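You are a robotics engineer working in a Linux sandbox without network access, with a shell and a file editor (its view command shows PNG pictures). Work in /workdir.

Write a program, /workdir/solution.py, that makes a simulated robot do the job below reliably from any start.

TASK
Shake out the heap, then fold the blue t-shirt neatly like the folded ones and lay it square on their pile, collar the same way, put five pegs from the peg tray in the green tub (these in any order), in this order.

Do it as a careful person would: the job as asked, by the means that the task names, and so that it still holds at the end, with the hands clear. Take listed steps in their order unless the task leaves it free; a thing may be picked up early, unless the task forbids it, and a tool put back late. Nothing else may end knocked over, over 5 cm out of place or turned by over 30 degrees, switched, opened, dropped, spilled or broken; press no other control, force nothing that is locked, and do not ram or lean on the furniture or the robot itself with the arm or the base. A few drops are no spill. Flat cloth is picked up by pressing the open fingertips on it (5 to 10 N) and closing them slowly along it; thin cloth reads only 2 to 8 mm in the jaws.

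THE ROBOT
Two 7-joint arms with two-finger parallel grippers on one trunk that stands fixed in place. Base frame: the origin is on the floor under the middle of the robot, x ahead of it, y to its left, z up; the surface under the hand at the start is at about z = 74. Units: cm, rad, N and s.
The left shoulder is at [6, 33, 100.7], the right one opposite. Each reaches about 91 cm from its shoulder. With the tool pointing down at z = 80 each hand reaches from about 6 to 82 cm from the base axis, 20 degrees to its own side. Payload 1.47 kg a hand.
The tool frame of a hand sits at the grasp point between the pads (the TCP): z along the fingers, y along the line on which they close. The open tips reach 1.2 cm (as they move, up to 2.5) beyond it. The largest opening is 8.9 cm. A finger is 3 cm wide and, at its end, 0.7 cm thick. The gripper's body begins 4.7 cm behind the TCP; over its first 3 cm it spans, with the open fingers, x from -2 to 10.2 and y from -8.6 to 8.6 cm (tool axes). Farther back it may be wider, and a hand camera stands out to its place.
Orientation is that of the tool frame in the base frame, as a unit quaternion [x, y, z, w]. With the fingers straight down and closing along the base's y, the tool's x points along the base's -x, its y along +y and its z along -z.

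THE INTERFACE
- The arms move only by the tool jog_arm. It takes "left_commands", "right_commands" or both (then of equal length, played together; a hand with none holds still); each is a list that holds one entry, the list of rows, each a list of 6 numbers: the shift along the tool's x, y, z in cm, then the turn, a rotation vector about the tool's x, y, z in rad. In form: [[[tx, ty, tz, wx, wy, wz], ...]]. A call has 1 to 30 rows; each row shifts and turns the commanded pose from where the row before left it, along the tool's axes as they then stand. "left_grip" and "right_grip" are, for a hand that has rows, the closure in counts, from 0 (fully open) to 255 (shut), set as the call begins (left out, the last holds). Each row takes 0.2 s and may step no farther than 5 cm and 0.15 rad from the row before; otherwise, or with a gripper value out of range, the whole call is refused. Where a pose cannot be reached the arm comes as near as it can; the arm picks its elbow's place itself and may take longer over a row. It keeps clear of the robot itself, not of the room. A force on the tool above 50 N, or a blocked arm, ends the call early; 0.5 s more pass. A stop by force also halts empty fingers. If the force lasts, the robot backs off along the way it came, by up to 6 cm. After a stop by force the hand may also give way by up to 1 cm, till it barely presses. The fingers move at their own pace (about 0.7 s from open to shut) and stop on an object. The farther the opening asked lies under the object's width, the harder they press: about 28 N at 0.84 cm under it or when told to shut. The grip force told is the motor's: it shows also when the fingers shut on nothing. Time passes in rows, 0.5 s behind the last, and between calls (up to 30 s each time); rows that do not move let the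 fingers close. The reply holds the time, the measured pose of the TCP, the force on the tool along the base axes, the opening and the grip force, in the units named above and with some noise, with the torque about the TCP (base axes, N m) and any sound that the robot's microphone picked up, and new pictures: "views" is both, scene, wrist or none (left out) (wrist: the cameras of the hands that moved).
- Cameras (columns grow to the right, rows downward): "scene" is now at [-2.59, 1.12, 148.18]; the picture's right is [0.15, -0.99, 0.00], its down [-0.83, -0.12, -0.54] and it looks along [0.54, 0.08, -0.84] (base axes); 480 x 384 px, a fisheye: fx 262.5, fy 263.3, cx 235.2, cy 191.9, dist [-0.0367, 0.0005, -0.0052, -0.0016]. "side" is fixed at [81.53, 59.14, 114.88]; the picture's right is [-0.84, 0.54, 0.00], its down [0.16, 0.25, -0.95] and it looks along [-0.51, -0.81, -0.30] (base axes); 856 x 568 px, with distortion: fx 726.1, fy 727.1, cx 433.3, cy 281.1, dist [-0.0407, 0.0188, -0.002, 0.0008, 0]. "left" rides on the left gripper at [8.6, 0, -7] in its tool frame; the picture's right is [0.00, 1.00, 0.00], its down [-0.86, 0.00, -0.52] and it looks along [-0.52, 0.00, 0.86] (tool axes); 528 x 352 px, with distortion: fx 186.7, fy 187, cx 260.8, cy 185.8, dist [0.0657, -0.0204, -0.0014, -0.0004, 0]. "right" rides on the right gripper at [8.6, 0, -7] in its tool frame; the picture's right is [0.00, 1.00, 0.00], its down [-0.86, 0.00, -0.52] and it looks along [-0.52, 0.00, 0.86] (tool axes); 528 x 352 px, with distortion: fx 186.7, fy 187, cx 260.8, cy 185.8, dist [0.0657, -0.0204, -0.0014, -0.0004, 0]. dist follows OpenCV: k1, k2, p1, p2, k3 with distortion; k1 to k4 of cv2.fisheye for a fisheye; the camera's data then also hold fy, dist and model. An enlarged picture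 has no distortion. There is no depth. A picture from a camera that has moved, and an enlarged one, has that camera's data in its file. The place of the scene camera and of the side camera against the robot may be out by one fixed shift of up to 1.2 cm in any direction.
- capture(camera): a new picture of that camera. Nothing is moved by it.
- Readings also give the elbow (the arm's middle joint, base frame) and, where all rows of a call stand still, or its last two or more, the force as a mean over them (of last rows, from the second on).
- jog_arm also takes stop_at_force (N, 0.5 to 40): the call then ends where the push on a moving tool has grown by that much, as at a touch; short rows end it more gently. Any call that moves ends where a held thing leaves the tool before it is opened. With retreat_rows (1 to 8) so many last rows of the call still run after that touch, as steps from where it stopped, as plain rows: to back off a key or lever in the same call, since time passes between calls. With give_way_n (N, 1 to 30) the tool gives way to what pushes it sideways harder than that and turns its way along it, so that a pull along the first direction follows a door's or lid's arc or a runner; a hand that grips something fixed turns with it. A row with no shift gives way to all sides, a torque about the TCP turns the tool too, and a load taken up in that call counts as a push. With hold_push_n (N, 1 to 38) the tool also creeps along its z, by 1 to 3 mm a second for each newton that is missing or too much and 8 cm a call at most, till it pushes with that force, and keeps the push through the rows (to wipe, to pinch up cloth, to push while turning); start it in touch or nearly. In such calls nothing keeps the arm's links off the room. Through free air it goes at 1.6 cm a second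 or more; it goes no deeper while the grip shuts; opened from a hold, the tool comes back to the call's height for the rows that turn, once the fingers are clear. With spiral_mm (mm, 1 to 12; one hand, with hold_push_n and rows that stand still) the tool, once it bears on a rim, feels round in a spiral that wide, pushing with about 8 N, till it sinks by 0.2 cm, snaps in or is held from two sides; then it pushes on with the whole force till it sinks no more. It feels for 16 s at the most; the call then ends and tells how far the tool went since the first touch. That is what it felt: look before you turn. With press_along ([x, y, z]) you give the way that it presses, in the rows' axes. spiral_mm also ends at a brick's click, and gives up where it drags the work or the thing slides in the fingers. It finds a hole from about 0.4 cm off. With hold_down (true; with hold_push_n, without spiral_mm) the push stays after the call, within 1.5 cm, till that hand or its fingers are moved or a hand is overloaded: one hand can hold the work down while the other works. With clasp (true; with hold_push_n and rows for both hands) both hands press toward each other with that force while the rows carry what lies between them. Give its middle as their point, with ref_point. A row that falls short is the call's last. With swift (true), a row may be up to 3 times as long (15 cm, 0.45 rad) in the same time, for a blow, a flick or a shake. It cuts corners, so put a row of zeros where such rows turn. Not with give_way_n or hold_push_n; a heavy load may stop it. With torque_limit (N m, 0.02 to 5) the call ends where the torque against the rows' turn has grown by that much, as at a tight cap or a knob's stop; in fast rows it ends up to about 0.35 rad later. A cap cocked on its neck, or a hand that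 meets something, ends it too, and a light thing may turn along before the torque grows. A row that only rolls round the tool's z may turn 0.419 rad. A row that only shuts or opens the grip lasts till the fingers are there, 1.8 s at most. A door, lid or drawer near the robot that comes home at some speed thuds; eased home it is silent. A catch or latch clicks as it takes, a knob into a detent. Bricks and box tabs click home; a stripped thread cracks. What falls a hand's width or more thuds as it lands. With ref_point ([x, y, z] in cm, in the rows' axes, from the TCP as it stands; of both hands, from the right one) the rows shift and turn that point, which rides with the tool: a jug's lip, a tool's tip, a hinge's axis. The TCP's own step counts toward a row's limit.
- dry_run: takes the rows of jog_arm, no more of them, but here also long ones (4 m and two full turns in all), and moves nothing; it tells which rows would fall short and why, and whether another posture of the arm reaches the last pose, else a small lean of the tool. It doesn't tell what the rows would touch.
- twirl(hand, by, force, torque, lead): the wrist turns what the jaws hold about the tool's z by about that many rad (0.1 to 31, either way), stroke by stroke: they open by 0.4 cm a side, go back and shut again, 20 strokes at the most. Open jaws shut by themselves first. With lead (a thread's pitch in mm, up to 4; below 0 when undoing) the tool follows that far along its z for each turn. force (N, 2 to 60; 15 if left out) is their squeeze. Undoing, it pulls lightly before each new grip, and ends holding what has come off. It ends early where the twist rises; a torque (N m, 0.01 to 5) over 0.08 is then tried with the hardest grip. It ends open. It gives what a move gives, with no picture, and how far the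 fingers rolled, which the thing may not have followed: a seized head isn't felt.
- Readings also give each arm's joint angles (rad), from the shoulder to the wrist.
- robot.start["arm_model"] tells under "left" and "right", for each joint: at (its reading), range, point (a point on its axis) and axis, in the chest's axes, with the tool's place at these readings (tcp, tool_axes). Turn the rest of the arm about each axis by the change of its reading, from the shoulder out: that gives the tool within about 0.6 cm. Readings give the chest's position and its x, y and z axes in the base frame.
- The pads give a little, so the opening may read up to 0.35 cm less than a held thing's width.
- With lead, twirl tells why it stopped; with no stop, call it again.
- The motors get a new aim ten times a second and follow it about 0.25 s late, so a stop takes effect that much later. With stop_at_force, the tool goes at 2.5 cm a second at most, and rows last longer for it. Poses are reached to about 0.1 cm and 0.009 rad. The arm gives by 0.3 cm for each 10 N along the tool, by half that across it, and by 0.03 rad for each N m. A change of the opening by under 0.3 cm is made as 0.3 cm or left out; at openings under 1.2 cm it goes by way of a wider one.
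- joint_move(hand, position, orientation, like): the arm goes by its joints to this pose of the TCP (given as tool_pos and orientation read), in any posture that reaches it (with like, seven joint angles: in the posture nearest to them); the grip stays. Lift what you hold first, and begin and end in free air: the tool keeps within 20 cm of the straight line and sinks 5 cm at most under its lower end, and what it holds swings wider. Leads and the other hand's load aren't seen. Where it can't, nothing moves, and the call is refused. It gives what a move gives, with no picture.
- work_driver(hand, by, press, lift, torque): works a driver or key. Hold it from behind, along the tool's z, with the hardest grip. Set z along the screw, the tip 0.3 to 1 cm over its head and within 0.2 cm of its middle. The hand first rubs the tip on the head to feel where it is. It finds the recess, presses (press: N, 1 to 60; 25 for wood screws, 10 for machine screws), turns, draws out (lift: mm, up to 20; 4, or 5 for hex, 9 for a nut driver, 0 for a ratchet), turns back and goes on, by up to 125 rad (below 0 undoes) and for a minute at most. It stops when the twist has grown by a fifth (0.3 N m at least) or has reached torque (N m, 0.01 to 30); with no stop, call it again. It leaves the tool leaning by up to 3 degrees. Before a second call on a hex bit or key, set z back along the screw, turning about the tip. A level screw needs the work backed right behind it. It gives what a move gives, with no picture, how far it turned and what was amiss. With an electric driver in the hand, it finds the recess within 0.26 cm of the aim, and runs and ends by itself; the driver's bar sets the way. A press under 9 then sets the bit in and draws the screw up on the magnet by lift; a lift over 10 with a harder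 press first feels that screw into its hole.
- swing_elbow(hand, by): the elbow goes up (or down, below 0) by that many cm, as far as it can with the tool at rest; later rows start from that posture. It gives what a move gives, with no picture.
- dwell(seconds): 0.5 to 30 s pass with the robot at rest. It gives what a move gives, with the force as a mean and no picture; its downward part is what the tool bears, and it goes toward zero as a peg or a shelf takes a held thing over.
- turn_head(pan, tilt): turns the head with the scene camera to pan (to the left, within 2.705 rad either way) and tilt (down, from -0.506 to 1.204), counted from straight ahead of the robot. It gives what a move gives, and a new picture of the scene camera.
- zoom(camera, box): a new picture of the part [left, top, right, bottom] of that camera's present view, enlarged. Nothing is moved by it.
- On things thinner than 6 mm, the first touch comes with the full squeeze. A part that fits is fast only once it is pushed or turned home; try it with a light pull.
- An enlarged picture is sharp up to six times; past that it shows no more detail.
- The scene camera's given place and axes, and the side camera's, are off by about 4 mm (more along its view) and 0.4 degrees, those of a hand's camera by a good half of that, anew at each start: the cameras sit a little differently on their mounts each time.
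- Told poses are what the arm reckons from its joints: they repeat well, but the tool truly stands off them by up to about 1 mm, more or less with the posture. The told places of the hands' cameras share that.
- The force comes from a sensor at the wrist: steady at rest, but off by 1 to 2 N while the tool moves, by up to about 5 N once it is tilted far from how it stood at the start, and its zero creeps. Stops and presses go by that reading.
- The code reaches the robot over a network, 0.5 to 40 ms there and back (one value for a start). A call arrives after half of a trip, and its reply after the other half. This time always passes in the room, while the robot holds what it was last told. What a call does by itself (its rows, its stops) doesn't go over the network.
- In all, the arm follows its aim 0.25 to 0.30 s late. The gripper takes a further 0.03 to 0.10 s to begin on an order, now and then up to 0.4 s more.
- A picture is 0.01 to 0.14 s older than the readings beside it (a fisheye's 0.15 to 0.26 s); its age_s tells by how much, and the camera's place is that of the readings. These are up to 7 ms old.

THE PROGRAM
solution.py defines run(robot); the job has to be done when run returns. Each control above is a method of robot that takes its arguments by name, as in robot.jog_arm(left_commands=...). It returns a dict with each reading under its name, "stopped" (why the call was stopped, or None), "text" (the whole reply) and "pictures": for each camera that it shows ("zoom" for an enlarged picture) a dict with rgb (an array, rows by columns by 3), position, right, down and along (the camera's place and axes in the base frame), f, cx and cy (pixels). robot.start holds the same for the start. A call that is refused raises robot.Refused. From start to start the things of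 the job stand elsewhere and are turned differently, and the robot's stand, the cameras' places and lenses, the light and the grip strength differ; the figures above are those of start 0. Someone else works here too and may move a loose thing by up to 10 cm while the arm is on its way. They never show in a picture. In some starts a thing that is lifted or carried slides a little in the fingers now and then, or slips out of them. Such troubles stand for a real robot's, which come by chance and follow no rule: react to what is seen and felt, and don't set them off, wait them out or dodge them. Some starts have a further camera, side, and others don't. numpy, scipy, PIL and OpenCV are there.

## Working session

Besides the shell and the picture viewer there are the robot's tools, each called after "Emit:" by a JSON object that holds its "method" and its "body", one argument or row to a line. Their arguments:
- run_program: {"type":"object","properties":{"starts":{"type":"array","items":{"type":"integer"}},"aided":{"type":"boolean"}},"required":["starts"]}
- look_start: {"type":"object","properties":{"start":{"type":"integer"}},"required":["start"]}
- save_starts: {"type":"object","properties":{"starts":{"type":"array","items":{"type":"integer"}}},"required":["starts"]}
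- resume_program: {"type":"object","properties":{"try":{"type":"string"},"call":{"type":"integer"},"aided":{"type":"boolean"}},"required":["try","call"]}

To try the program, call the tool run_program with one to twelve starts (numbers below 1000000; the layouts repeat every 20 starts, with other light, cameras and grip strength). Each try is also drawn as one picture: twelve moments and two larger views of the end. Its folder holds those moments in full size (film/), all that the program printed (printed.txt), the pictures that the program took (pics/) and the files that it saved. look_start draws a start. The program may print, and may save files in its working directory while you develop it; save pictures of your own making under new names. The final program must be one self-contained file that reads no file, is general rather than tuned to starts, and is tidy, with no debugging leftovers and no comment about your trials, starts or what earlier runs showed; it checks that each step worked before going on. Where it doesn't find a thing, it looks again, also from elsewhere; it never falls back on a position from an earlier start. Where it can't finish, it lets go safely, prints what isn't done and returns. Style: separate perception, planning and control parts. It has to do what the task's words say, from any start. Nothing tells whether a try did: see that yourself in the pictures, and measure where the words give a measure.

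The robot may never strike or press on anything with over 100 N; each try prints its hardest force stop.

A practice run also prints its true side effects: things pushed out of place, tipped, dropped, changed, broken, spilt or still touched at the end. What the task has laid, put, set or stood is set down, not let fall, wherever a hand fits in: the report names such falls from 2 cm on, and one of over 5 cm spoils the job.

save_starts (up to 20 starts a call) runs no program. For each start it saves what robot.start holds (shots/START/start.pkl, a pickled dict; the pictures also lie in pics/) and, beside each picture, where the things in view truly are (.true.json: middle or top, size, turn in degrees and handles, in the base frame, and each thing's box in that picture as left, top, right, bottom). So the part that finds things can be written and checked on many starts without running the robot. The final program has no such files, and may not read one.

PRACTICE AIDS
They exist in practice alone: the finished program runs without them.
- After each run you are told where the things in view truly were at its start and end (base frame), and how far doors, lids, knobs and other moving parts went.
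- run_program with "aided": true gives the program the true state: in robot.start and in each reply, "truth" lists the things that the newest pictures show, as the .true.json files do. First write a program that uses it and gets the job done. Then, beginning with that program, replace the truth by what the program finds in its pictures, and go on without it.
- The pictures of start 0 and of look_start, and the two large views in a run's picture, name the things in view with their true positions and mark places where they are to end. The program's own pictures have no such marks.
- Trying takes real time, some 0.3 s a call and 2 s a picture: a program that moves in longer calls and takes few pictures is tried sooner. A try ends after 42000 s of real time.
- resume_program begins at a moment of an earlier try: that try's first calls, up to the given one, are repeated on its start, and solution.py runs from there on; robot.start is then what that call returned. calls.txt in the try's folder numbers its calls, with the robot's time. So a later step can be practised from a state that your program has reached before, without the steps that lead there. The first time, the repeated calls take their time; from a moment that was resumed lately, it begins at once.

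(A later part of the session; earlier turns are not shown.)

```bash
cd /workdir; wc -l dev/src/*.py; ls runs | tail -30; ls tmp/*.py
```

```text
  142 dev/src/a_head.py
  121 dev/src/b_cam.py
  273 dev/src/c_see.py
  287 dev/src/d_plan.py
  247 dev/src/e_ctl.py
  644 dev/src/f_job.py
 1714 total
031_start10
031_start11
031_start12
031_start13
031_start14
031_start15
031_start16
031_start17
031_start18
031_start19
031_start8
031_start9
032_start11
032_start12
032_start13
032_start14
032_start19
032_start9
033_start0
033_start1
033_start11
033_start13
033_start14
033_start2
033_start3
033_start4
033_start5
033_start6
033_start7
033_start8
tmp/ds.py
tmp/e.py
tmp/e1.py
tmp/e2.py
tmp/full.py
tmp/k1.py
tmp/k2.py
tmp/k3.py
tmp/matplotlib_free.py
tmp/ov.py
tmp/sol031.py
tmp/t1.py
tmp/t2.py
tmp/t3.py
tmp/t4.py
tmp/t5.py
tmp/tq.py
tmp/tq2.py
tmp/v1.py
tmp/v10.py
tmp/v11.py
tmp/v2.py
tmp/v3.py
tmp/v4.py
tmp/v5.py
tmp/v6.py
tmp/v7.py
tmp/v8.py
tmp/v9.py
tmp/w1.py
tmp/w10.py
tmp/w11.py
tmp/w12.py
tmp/w13.py
tmp/w14.py
tmp/w2.py
tmp/w3.py
tmp/w4.py
tmp/w5.py
tmp/w6.py
tmp/w7.py
tmp/w8.py
tmp/w9.py
```

```bash
cd /workdir; cat dev/src/a_head.py dev/src/b_cam.py dev/src/c_see.py
```

```text
"""Shakes out a t-shirt, folds it, lays it on the pile and puts five pegs in the tub.

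Lengths are in cm and angles in rad. On a shirt, u runs from the collar to the hem and v to the left of that.
"""
from contextlib import suppress
from itertools import permutations

import cv2
import numpy as np
from scipy.ndimage import gaussian_filter1d
from scipy.optimize import least_squares
from scipy.spatial import cKDTree
from scipy.spatial.transform import Rotation
from scipy.stats import theilslopes
import time, json, builtins, sys  #DEV
np.set_printoptions(precision=1, suppress=True, linewidth=170)  #DEV
_LOG = open('log.txt', 'w'); _T0 = time.time()  #DEV
def _r(x): return round(float(x), 2) if isinstance(x, (float, np.floating)) else {k: _r(v) for k, v in x.items()} if isinstance(x, dict) else [_r(v) for v in x] if isinstance(x, (list, tuple)) else x  #DEV
def log(*a): builtins.print(*[_r(x) for x in a], file=_LOG, flush=True)  #DEV

TABLE = 74.0
QUARTER = np.pi / 2
SIDE = {"left": 1, "right": -1}
OTHER = {"left": "right", "right": "left"}


class Trouble(Exception):
    """A step that could not be done."""


# ---------------------------------------------------------------- geometry

def vec(*values):
    return np.array(values, float)


def norm(v):
    return float(np.linalg.norm(v))


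def unit(v):
    return v / max(norm(v), 1e-9)


def heading(angle):
    return vec(np.cos(angle), np.sin(angle))


def bearing(v):
    return float(np.arctan2(v[1], v[0]))


def leftward(v):
    return vec(-v[1], v[0])


def wrap(angle, period=2 * np.pi):
    return (angle + period / 2) % period - period / 2


def turn(rotvec):
    return Rotation.from_rotvec(rotvec).as_matrix()


def rotvec(matrix):
    return Rotation.from_matrix(matrix).as_rotvec()


def distances(points, point):
    return np.linalg.norm(points - point, axis=-1)


def at_height(points, z):
    return np.concatenate([points, np.full(np.shape(points)[:-1] + (1,), z)], -1)


def resample(points, step):
    """Points at equal distances along a closed polyline."""
    points = np.vstack([points, points[:1]])
    run_length = np.r_[0, np.cumsum(np.linalg.norm(np.diff(points, axis=0), axis=1))]
    at = np.arange(0, run_length[-1], step)
    return np.column_stack([np.interp(at, run_length, column) for column in points.T])


def normals(outline, span):
    """The outward normals of an anticlockwise outline."""
    along = np.roll(outline, -span, 0) - np.roll(outline, span, 0)
    return along[:, ::-1] * [1, -1] / (np.linalg.norm(along, axis=1, keepdims=True) + 1e-9)


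def bends(outline, span):
    """By how much an anticlockwise outline turns to the left at each point."""
    edge = outline @ [1, 1j]
    return np.angle((np.roll(edge, -span) - edge) * np.conj(edge - np.roll(edge, span)))


class Frame:
    """Axes u and v on the table."""

    def __init__(self, origin, yaw):
        self.origin, self.yaw = vec(*origin), float(yaw)
        self.u, self.v = heading(yaw), leftward(heading(yaw))

    def at(self, u, v):
        return self.origin + np.multiply.outer(u, self.u) + np.multiply.outer(v, self.v)

    def local(self, points):
        return (points - self.origin) @ np.column_stack([self.u, self.v])
    def __repr__(self): return f"<{self.origin} {np.degrees(self.yaw):.1f} {getattr(self, 'size', '')}>"  #DEV


class Box(Frame):
    """A rectangle around its origin."""

    def __init__(self, origin, yaw, size):
        super().__init__(origin, yaw)
        self.size = vec(*size)

    @classmethod
    def around(cls, points):
        yaw = wrap(np.radians(cv2.minAreaRect(points.astype(np.float32))[2]), np.pi / 2)
        return cls.aligned(points, yaw)

    @classmethod
    def aligned(cls, points, yaw):
        frame = Frame((0, 0), yaw)
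        local = frame.local(points)
        return cls(frame.at(*(local.min(0) + local.max(0)) / 2), yaw, np.ptp(local, axis=0))

    def lengthwise(self):
        """The same rectangle with u along its longer side."""
        return self if self.size[0] >= self.size[1] else Box(self.origin, self.yaw + QUARTER, self.size[::-1])

    def corners(self):
        return self.at(*(np.array([(1, 1), (-1, 1), (-1, -1), (1, -1)]) * self.size / 2).T)

    def gap(self, points):
        """How far the points lie outside; below 0 inside."""
        beyond = np.abs(self.local(points)) - self.size / 2
        return np.linalg.norm(np.maximum(beyond, 0), axis=-1) + np.minimum(beyond.max(-1), 0)



# -------------------------------------------------------------- perception

class Picture:
    """A picture together with the geometry of the camera that took it."""

    def __init__(self, data, mount_error=np.zeros(6)):
        self.data, self.rgb = data, data["rgb"]
        self.place = np.array(data["position"], float) + mount_error[:3]
        self.axes = np.array([data["right"], data["down"], data["along"]], float) @ turn(mount_error[3:]).T
        self.focal = vec(data["f"], data.get("fy", data["f"]))
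        self.centre = vec(data["cx"], data["cy"])
        self.dist = np.array(data.get("dist", [0] * 5), float)
        self.fisheye = data.get("model") == "fisheye"

    def project(self, points):
        c = (np.asarray(points, float) - self.place) @ self.axes.T
        k = self.dist
        if self.fisheye:
            r = np.hypot(c[..., 0], c[..., 1]) + 1e-9
            angle = np.arctan2(r, c[..., 2])
            gain = angle * np.polyval([k[3], k[2], k[1], k[0], 1], angle ** 2) / r
            x, y = c[..., 0] * gain, c[..., 1] * gain
        else:
            depth = np.maximum(c[..., 2], 1e-3)
            x, y = c[..., 0] / depth, c[..., 1] / depth
            r2 = np.minimum(x * x + y * y, 3.5)
            gain = np.polyval([k[4], k[1], k[0], 1], r2)
            x, y = (x * gain + 2 * k[2] * x * y + k[3] * (r2 + 2 * x * x),
                    y * gain + 2 * k[3] * x * y + k[2] * (r2 + 2 * y * y))
        return np.stack([x, y], -1) * self.focal + self.centre

    def cast(self, points, z):
        """Where the lines of sight through these points reach a height."""
        rays = points - self.place
        return (self.place + rays * (z - self.place[2]) / rays[:, 2:])[:, :2]

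    def hidden(self, points, rods):
        """Which of these points lie behind one of the rods."""
        rays = points - self.place
        rays /= np.linalg.norm(rays, axis=1, keepdims=True)
        behind = np.zeros(len(points), bool)
        for start, end, radius in rods:
            for ball in np.linspace(start, end, 12) - self.place:
                behind |= np.linalg.norm(np.cross(rays, ball), axis=1) < radius
        return behind

    def sample(self, points):
        """The colours seen at a grid of points, black where they are out of view."""
        uv = self.project(points).astype(np.float32)
        return cv2.remap(self.rgb, uv[..., 0], uv[..., 1], cv2.INTER_LINEAR)


class Plan:
    """A picture redrawn as seen from straight above, for things at one height."""

    def __init__(self, picture, z, box, cell=0.2):
        self.x0, x1, self.y0, y1 = box
        self.cell = cell
        self.x, self.y = np.meshgrid(np.arange(self.x0, x1, cell), np.arange(self.y0, y1, cell), indexing="ij")
        self.rgb = picture.sample(np.stack([self.x, self.y, np.full_like(self.x, z)], -1))

    def points(self, mask):
        return np.column_stack([self.x[mask], self.y[mask]])

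    def cells(self, points):
        return ((points - [self.x0, self.y0]) / self.cell)[..., ::-1].astype(np.float32)

    def values(self, image, points):
        cells = self.cells(points)
        flat = cells.reshape(-1, cells.shape[-2], 2)
        return cv2.remap(image, flat, None, cv2.INTER_LINEAR, borderMode=cv2.BORDER_REPLICATE).reshape(cells.shape[:-1])

    def cover(self, points, margin):
        """The mask of the hull of these points, grown by a margin."""
        hull = cv2.convexHull(self.cells(points).round().astype(np.int32))
        mask = cv2.fillConvexPoly(np.zeros(self.x.shape, np.uint8), hull, 1)
        return cv2.polylines(mask, [hull], True, 1, 1 + int(2 * margin / self.cell)) > 0

    def patches(self, mask, least):
        """The connected parts of a mask that have so many square cm, the largest first."""
        count, labels, stats, _ = cv2.connectedComponentsWithStats(mask.astype(np.uint8))
        order = 1 + np.argsort(-stats[1:count, cv2.CC_STAT_AREA])
        return [labels == i for i in order if stats[i, cv2.CC_STAT_AREA] * self.cell ** 2 >= least]

    def outline(self, mask, step=0.5):
        """The outer edge of a patch, anticlockwise."""
        contours = cv2.findContours(mask.astype(np.uint8), cv2.RETR_EXTERNAL, cv2.CHAIN_APPROX_NONE)[0]
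        edge = max(contours, key=len)[:, 0, ::-1] * self.cell + [self.x0, self.y0]
        if cv2.contourArea(edge.astype(np.float32), oriented=True) < 0:
            edge = edge[::-1]
        return resample(gaussian_filter1d(edge, 1.5, axis=0, mode="wrap"), step)


def tint(rgb, channel, against, blur=0.8):
    """How much one colour channel outweighs another, whatever the brightness and the picture's colour cast."""
    smooth = cv2.GaussianBlur(rgb.astype(np.float32), (0, 0), blur)
    ratio = np.log((smooth[..., channel] + 8) / (smooth[..., against] + 8))
    lit = (smooth.max(2) > 40) & (smooth.max(2) < 245)
    if lit.sum() < 50:
        return np.zeros_like(ratio)
    bright = lit & (smooth.mean(2) >= np.percentile(smooth.mean(2)[lit], 85))
    return np.where(smooth.max(2) > 12, ratio - np.median(ratio[bright]), 0)


def blue_mask(rgb):
    return (tint(rgb, 2, 0) > 0.25) & (tint(rgb, 2, 1) > 0.1) & (rgb[..., 0] < 200)


def green_mask(rgb):
    return (tint(rgb, 1, 0) > 0.25) & (tint(rgb, 1, 2) > 0.08)


def orange_mask(rgb):
    return (tint(rgb, 0, 1) > 0.16) & (tint(rgb, 0, 2) > 0.35) & (rgb[..., 0] > 50)


def window(point, reach):
    return point[0] - reach, point[0] + reach, point[1] - reach, point[1] + reach


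WHOLE_TABLE = (20, 105, -72, 88)
TRAY_RIM, TUB_RIM, PEG_LEVEL = TABLE + 1.2, TABLE + 6, TABLE + 1.8

HALF_WIDTH = 23.3


class Room:
    """What stands on the table."""

    def __init__(self, edge, pile, top, tray, peg_tray, tub):
        self.edge, self.pile, self.top, self.tray, self.peg_tray, self.tub = edge, pile, top, tray, peg_tray, tub

    def clearance(self, points):
        """How far these points are from the trays, the tub and the table's edge."""
        gaps = [box.gap(points) for box in (self.tray, self.peg_tray, self.tub)]
        return np.min(gaps + [points[..., 0] - self.edge], 0)

    def free_strip(self):
        """From which y to which the table is free."""
        return max(box.corners()[:, 1].max() for box in (self.peg_tray, self.tub)), self.tray.corners()[:, 1].min()


def find_table_edge(picture, y):
    """The x at which the bright table top ends toward the robot."""
    plan = Plan(picture, TABLE, (10, 40, y - 20, y + 20))
    light = np.log(plan.rgb.mean(2) + 10)
    rise = gaussian_filter1d(np.median(np.gradient(light, axis=0), axis=1), 1.5)
    peak = (rise >= np.roll(rise, 1)) & (rise >= np.roll(rise, -1)) & (rise > 0.35 * rise.max())
    return float(plan.x[peak, 0].max())


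def find_pile(picture, top, box=WHOLE_TABLE):
    """The rectangle of the largest blue thing that fills one, with its outline."""
    plan = Plan(picture, top, box, 0.25)
    for patch in plan.patches(blue_mask(plan.rgb), 500):
        outline = plan.outline(patch)
        pile = Box.around(outline).lengthwise()
        if cv2.contourArea(outline.astype(np.float32)) > 0.78 * pile.size.prod():
            pile.outline = outline
            return pile
    return None


def find_tub(picture, box=WHOLE_TABLE):
    """The green tub's rim, with u across its narrow way."""
    plan = Plan(picture, TUB_RIM, box, 0.25)
    for patch in plan.patches(green_mask(plan.rgb), 60):
        tub = Box.around(plan.points(patch))
        if tub.size[0] > tub.size[1]:
            tub = Box(tub.origin, wrap(tub.yaw + np.pi / 2, np.pi), tub.size[::-1])
        if tub.size[1] < 26:
            return tub
    return None


def find_pegs(picture, box=WHOLE_TABLE, cell=0.2):
    """The orange pegs, with u along each."""
    plan = Plan(picture, PEG_LEVEL, box, cell)
    mask = cv2.morphologyEx(orange_mask(plan.rgb).astype(np.uint8), cv2.MORPH_CLOSE, np.ones((3, 3), np.uint8))
    pegs = []
    for patch in plan.patches(mask, 3):
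        points = plan.points(patch)
        along = np.linalg.svd(points - points.mean(0), full_matrices=False)[2][0]
        peg = Box.aligned(points, wrap(bearing(along), np.pi))
        if 4.5 < peg.size[0] < 11 and peg.size[1] < 5:
            pegs.append(peg)
    return pegs


def fit_tray(picture, guess, reach, turns, ends=True):
    """A cream tray near a guess, by the step in yellowness at its rim. Without ends only its sides are fitted."""
    plan = Plan(picture, TRAY_RIM, window(guess.origin, norm(guess.size) / 2 + reach + 1))
    yellow = tint(plan.rgb, 1, 2)
    yellow = np.where(blue_mask(plan.rgb) | orange_mask(plan.rgb) | green_mask(plan.rgb), np.nan, yellow)
    shifts, along = np.arange(-reach, reach, 0.1)[:, None], np.linspace(-0.35, 0.35, 40)[None]
    best = -np.inf, guess
    for yaw in guess.yaw + np.arange(-turns, turns + 0.001, 0.01):
        frame, total, limits = Frame(guess.origin, yaw), 0, np.outer(guess.size / 2, [-1, 1])
        for axis, end in np.ndindex(2, 2):
            if axis == 0 and not ends:
                continue
            out = (guess.size[axis] / 2 + shifts) * (2 * end - 1)
            line = np.broadcast_arrays(out, along * guess.size[1 - axis])
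            rows = plan.values(yellow, frame.at(*(line[::-1] if axis else line)))
            step = np.nan_to_num(np.clip(rows[:-6] - rows[6:], -0.06, 0.06)).mean(1)
            total += step.max()
            limits[axis, end] = out[np.argmax(gaussian_filter1d(step, 2)) + 3, 0]
        if total > best[0]:
            best = total, Box(frame.at(*limits.mean(1)), yaw, np.ptp(limits, axis=1))
    return best[1]


def find_linen_tray(picture, pile):
    return fit_tray(picture, Box(pile.origin, pile.yaw, pile.size + [2, 5.5]), 2.5, 0.05, ends=False)


def find_peg_tray(picture, pegs):
    row = Box.around(np.vstack([peg.corners() for peg in pegs]))
    return fit_tray(picture, Box(row.origin, row.yaw, row.size + [6, 3]), 2.5, 0.12)


def outline_shift(picture, seen, true):
    """How far a thing's outline is seen off its true place, by the edges that face away from the camera."""
    outward = normals(true, 3)
    away = np.sum(outward * (true - picture.place[:2]), axis=1) > 0.15 * distances(true, picture.place[:2])
    true, outward, tree, shift = true[away], outward[away], cKDTree(seen), np.zeros(2)
    for tolerance in (4, 3, 2, 1, 0.7, 0.5):
        misfit = np.sum((seen[tree.query(true + shift)[1]] - true - shift) * outward, axis=1)
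        near = np.abs(misfit) < tolerance
        shift += np.linalg.lstsq(outward[near], misfit[near], rcond=None)[0]
    return shift


def find_mount_error(picture, seen, true):
    """The least shift and turn of the head camera that bring places seen with it onto their true ones."""
    pixels = picture.project(seen)

    def misfit(error):
        off = Picture(picture.data, error).project(true) - pixels
        return np.r_[off.ravel() / 0.5, error[:3] / 0.8, error[3:] / 0.005]

    return least_squares(misfit, np.zeros(6), x_scale=[1] * 3 + [0.01] * 3).x


class Cloth:
    """The outline of the loose shirt, without the stretches where an arm or the pile hides it."""

    def __init__(self, picture, room, rods, z=TABLE + 0.6):
        plan = Plan(picture, z, (room.edge - 12, 105, -50, 80), 0.25)
        corners = room.pile.corners()
        pile = np.vstack([picture.cast(at_height(corners, level), z) for level in (TABLE, room.top)])
        parts = plan.patches(blue_mask(plan.rgb) & ~plan.cover(pile, 0.9), 20)
        outlines = [plan.outline(part) for part in parts if plan.points(part)[:, 0].max() > room.edge + 3]
        if not outlines:
            raise Trouble("the shirt is not in sight")
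        self.all, self.all_outward = np.vstack(outlines), np.vstack([normals(outline, 4) for outline in outlines])
        cut = plan.cover(pile, 1.6) | (cv2.erode(plan.rgb.max(2), np.ones((7, 7))) == 0)
        self.sure = ~picture.hidden(at_height(self.all, z), rods) & (plan.values(np.float32(cut), self.all) < 0.5)
        if self.sure.sum() < 20:
            raise Trouble("the shirt is hidden")
        self.points, self.outward = self.all[self.sure], self.all_outward[self.sure]
        self.sharp_bend, self.bend, self.broad_bend = (
            np.hstack([bends(outline, span) for outline in outlines])[self.sure] for span in (3, 6, 34))
        self.middle = plan.points(parts[0]).mean(0)

    def tip(self, direction, near=None, within=5.0):
        """The point that stands out farthest in a direction, or None."""
        points = self.points if near is None else self.points[distances(self.points, near) < within]
        return points[np.argmax(points @ direction)] if len(points) else None

    def pointing(self, tip):
        """The direction in which the cloth points at a tip."""
        return unit(tip - self.all[distances(self.all, tip) < 4].mean(0))

    def reach(self, frame, axis, sign, at, band=1.0):
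        """How far the cloth reaches along one axis of a frame, at a place on the other; nan where it isn't seen."""
        local = frame.local(self.points)
        found = sign * local[np.abs(local[:, 1 - axis] - at) < band, axis]
        return float(found.max()) if len(found) else np.nan


def find_hem(cloth, held):
    """The hem's corners, by hand, if the shirt lies before the holding hands with a long, straight end. Else None."""
    free = cloth.points[cloth.points[:, 0] < held[0] - 12]
    if not len(free):
        return None
    corners = {hand: free[np.argmax(free @ [-1, 0.9 * side])] for hand, side in SIDE.items()}
    across = corners["left"] - corners["right"]
    width, depth = norm(across), held[0] - max(corner[0] for corner in corners.values())
    if not 34 < width < 51 or depth < 25 or abs(bearing(across) - QUARTER) > 0.28:
        return None
    end = Frame(corners["right"], bearing(leftward(across)))
    bulge = [cloth.reach(end, 0, 1, -v) for v in np.linspace(2, width - 2, 15)]
    return corners if -1.5 < np.nanmin(bulge) and np.nanmax(bulge) < 4.8 else None


def hung_by_sleeve(cloth, held, hand):
    """Whether a hand has the tip of a sleeve rather than the neck, by how deep the shirt hung on its side."""
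    return cloth.reach(Frame(held, 0), 0, -1, 8 * SIDE[hand], 1.5) > 26.7


def find_collar(cloth, frame, within):
    """The point midway between the neck's two corners, near a frame's origin. Else None."""
    sharp = (cloth.sharp_bend > 0.5) & (distances(cloth.points, frame.origin) < within + 8)
    corners = list(zip(cloth.points[sharp], cloth.sharp_bend[sharp]))
    best = 0, None
    for (left, one), (right, other) in permutations(corners, 2):
        neck = Frame((left + right) / 2, bearing(left - right) - QUARTER)
        if 12 < norm(left - right) < 16 and abs(wrap(neck.yaw - frame.yaw)) < 0.35 \
                and norm(neck.origin - frame.origin) < within and one + other > best[0] \
                and all(-3.5 < cloth.reach(neck, 0, -1, v) < 0.3 for v in (-2.5, 2.5)):
            best = one + other, neck.origin
    return best[1]


def find_body(cloth, lane):
    """The frame of a shirt whose upper part lies flat along a lane, by its neck and its sides. Else None."""
    collar = find_collar(cloth, lane, 11)
    log('   collar', collar)  #DEV
    if collar is None:
        return None
    frame = Frame(collar, lane.yaw)
    left, right = (cloth.reach(frame, 1, side, 35, 3) for side in (1, -1))
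    left = left if left > 0 else 2 * HALF_WIDTH - right
    body = Frame(collar, bearing(frame.at(35, (left - right) / 2) - collar))
    folded_in = any(0 < cloth.reach(body, 1, side, 15, 6) < 24 for side in (1, -1))
    log('   body', body, 'width', left + right, 'shoulders', [cloth.reach(body, 1, side, 15, 6) for side in (1, -1)])  #DEV
    return body if 43.5 < left + right < 51 and not folded_in and abs(body.yaw - lane.yaw) < 0.2 else None


def find_edge(cloth, frame, axis, sign, places):
    """A straight edge of the folded shirt: how far it lies along an axis at 0 on the other, and its slope. Else None."""
    reach = np.array([cloth.reach(frame, axis, sign, at, 0.5) for at in places])
    seen = reach > (25 if axis == 0 else 8)
    if seen.sum() < 6:
        return None
    slope, offset = theilslopes(reach[seen], places[seen], method="joint")[:2]
    return offset, slope


def find_folded(cloth, guess, across):
    """The frame of a shirt that is folded to its length, by its collar and by the given stretch of its far crease.

    What is hidden is taken from the guess.
    """
    collar = find_collar(cloth, guess, 5)
    frame = Frame(guess.origin if collar is None else collar, guess.yaw)
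    crease = find_edge(cloth, frame, 0, 1, np.arange(*across))
    log('   located', collar, crease)  #DEV
    return Frame(frame.origin, frame.yaw - (np.clip(crease[1], -0.2, 0.2) if crease else 0))


def track(cloth, guess, pattern, within):
    """The frame in which a part of the outline that was seen before fits the cloth now, or else the guess."""
    tree, pivot, frame = cKDTree(cloth.points), pattern.mean(0), guess
    for tolerance in np.geomspace(within, 0.7, 8):
        points, centre = frame.at(*pattern.T), frame.at(*pivot)
        gap, nearest = tree.query(points)
        outward, near = cloth.outward[nearest], gap < tolerance
        misfit = np.sum((cloth.points[nearest] - points) * outward, axis=1)[near]
        lever = np.sum((points - centre)[:, ::-1] * [-1, 1] * outward, axis=1)
        effect = np.column_stack([outward, lever / 15])[near]
        step = np.linalg.solve(effect.T @ effect + 2 * np.eye(3), effect.T @ misfit)
        turned = Frame(centre + step[:2], frame.yaw + step[2] / 15)
        frame = Frame(turned.at(*-pivot), turned.yaw)
    log('   track', frame, 'fit', int(near.sum()), 'of', len(gap), 'collar', find_collar(cloth, frame, 5))  #DEV
    return frame if near.sum() > 18 and norm(frame.origin - guess.origin) < 1.5 * within else guess


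def find_packet(cloth, guess):
    """The rectangle of the folded shirt, with u from its collar to its crease. Else None."""
    sides = [find_edge(cloth, guess, 1, side, np.arange(8.0, 32)) for side in (1, -1)]
    if not all(sides):
        return None
    (left, one), (right, other) = sides
    frame = Frame(guess.at(0, (left - right) / 2), guess.yaw + (one - other) / 2)
    crease = find_edge(cloth, frame, 0, 1, np.arange(-5.0, 5))
    if not crease:
        return None
    near = -np.nanmean([cloth.reach(frame, 0, -1, v, 3) for v in (-7, 7)])
    return Box(frame.at((near + crease[0]) / 2, 0), frame.yaw, (crease[0] - near, left + right + 20 * (one + other)))


def scoop_contrast(picture, collar):
    """How clearly the seam of a neck that is cut deep, as at a shirt's front, shows in this frame."""
    plan = Plan(picture, TABLE + 0.8, window(collar.at(6, 0), 17), 0.1)
    light = np.log(plan.rgb.mean(2).astype(np.float32) + 5)
    seams = np.clip(cv2.GaussianBlur(light, (0, 0), 4.5) - cv2.GaussianBlur(light, (0, 0), 1.2), -0.05, 0.05)
    depth, middle, bend, v = np.meshgrid(np.arange(5.5, 11, 0.1), np.arange(-2, 2.1, 0.5), np.arange(0.05, 0.13, 0.01),
                                         np.linspace(-6, 6, 40), indexing="ij")
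    return float(plan.values(seams, collar.at(depth - bend * v ** 2, middle + v)).mean(-1).max())
```

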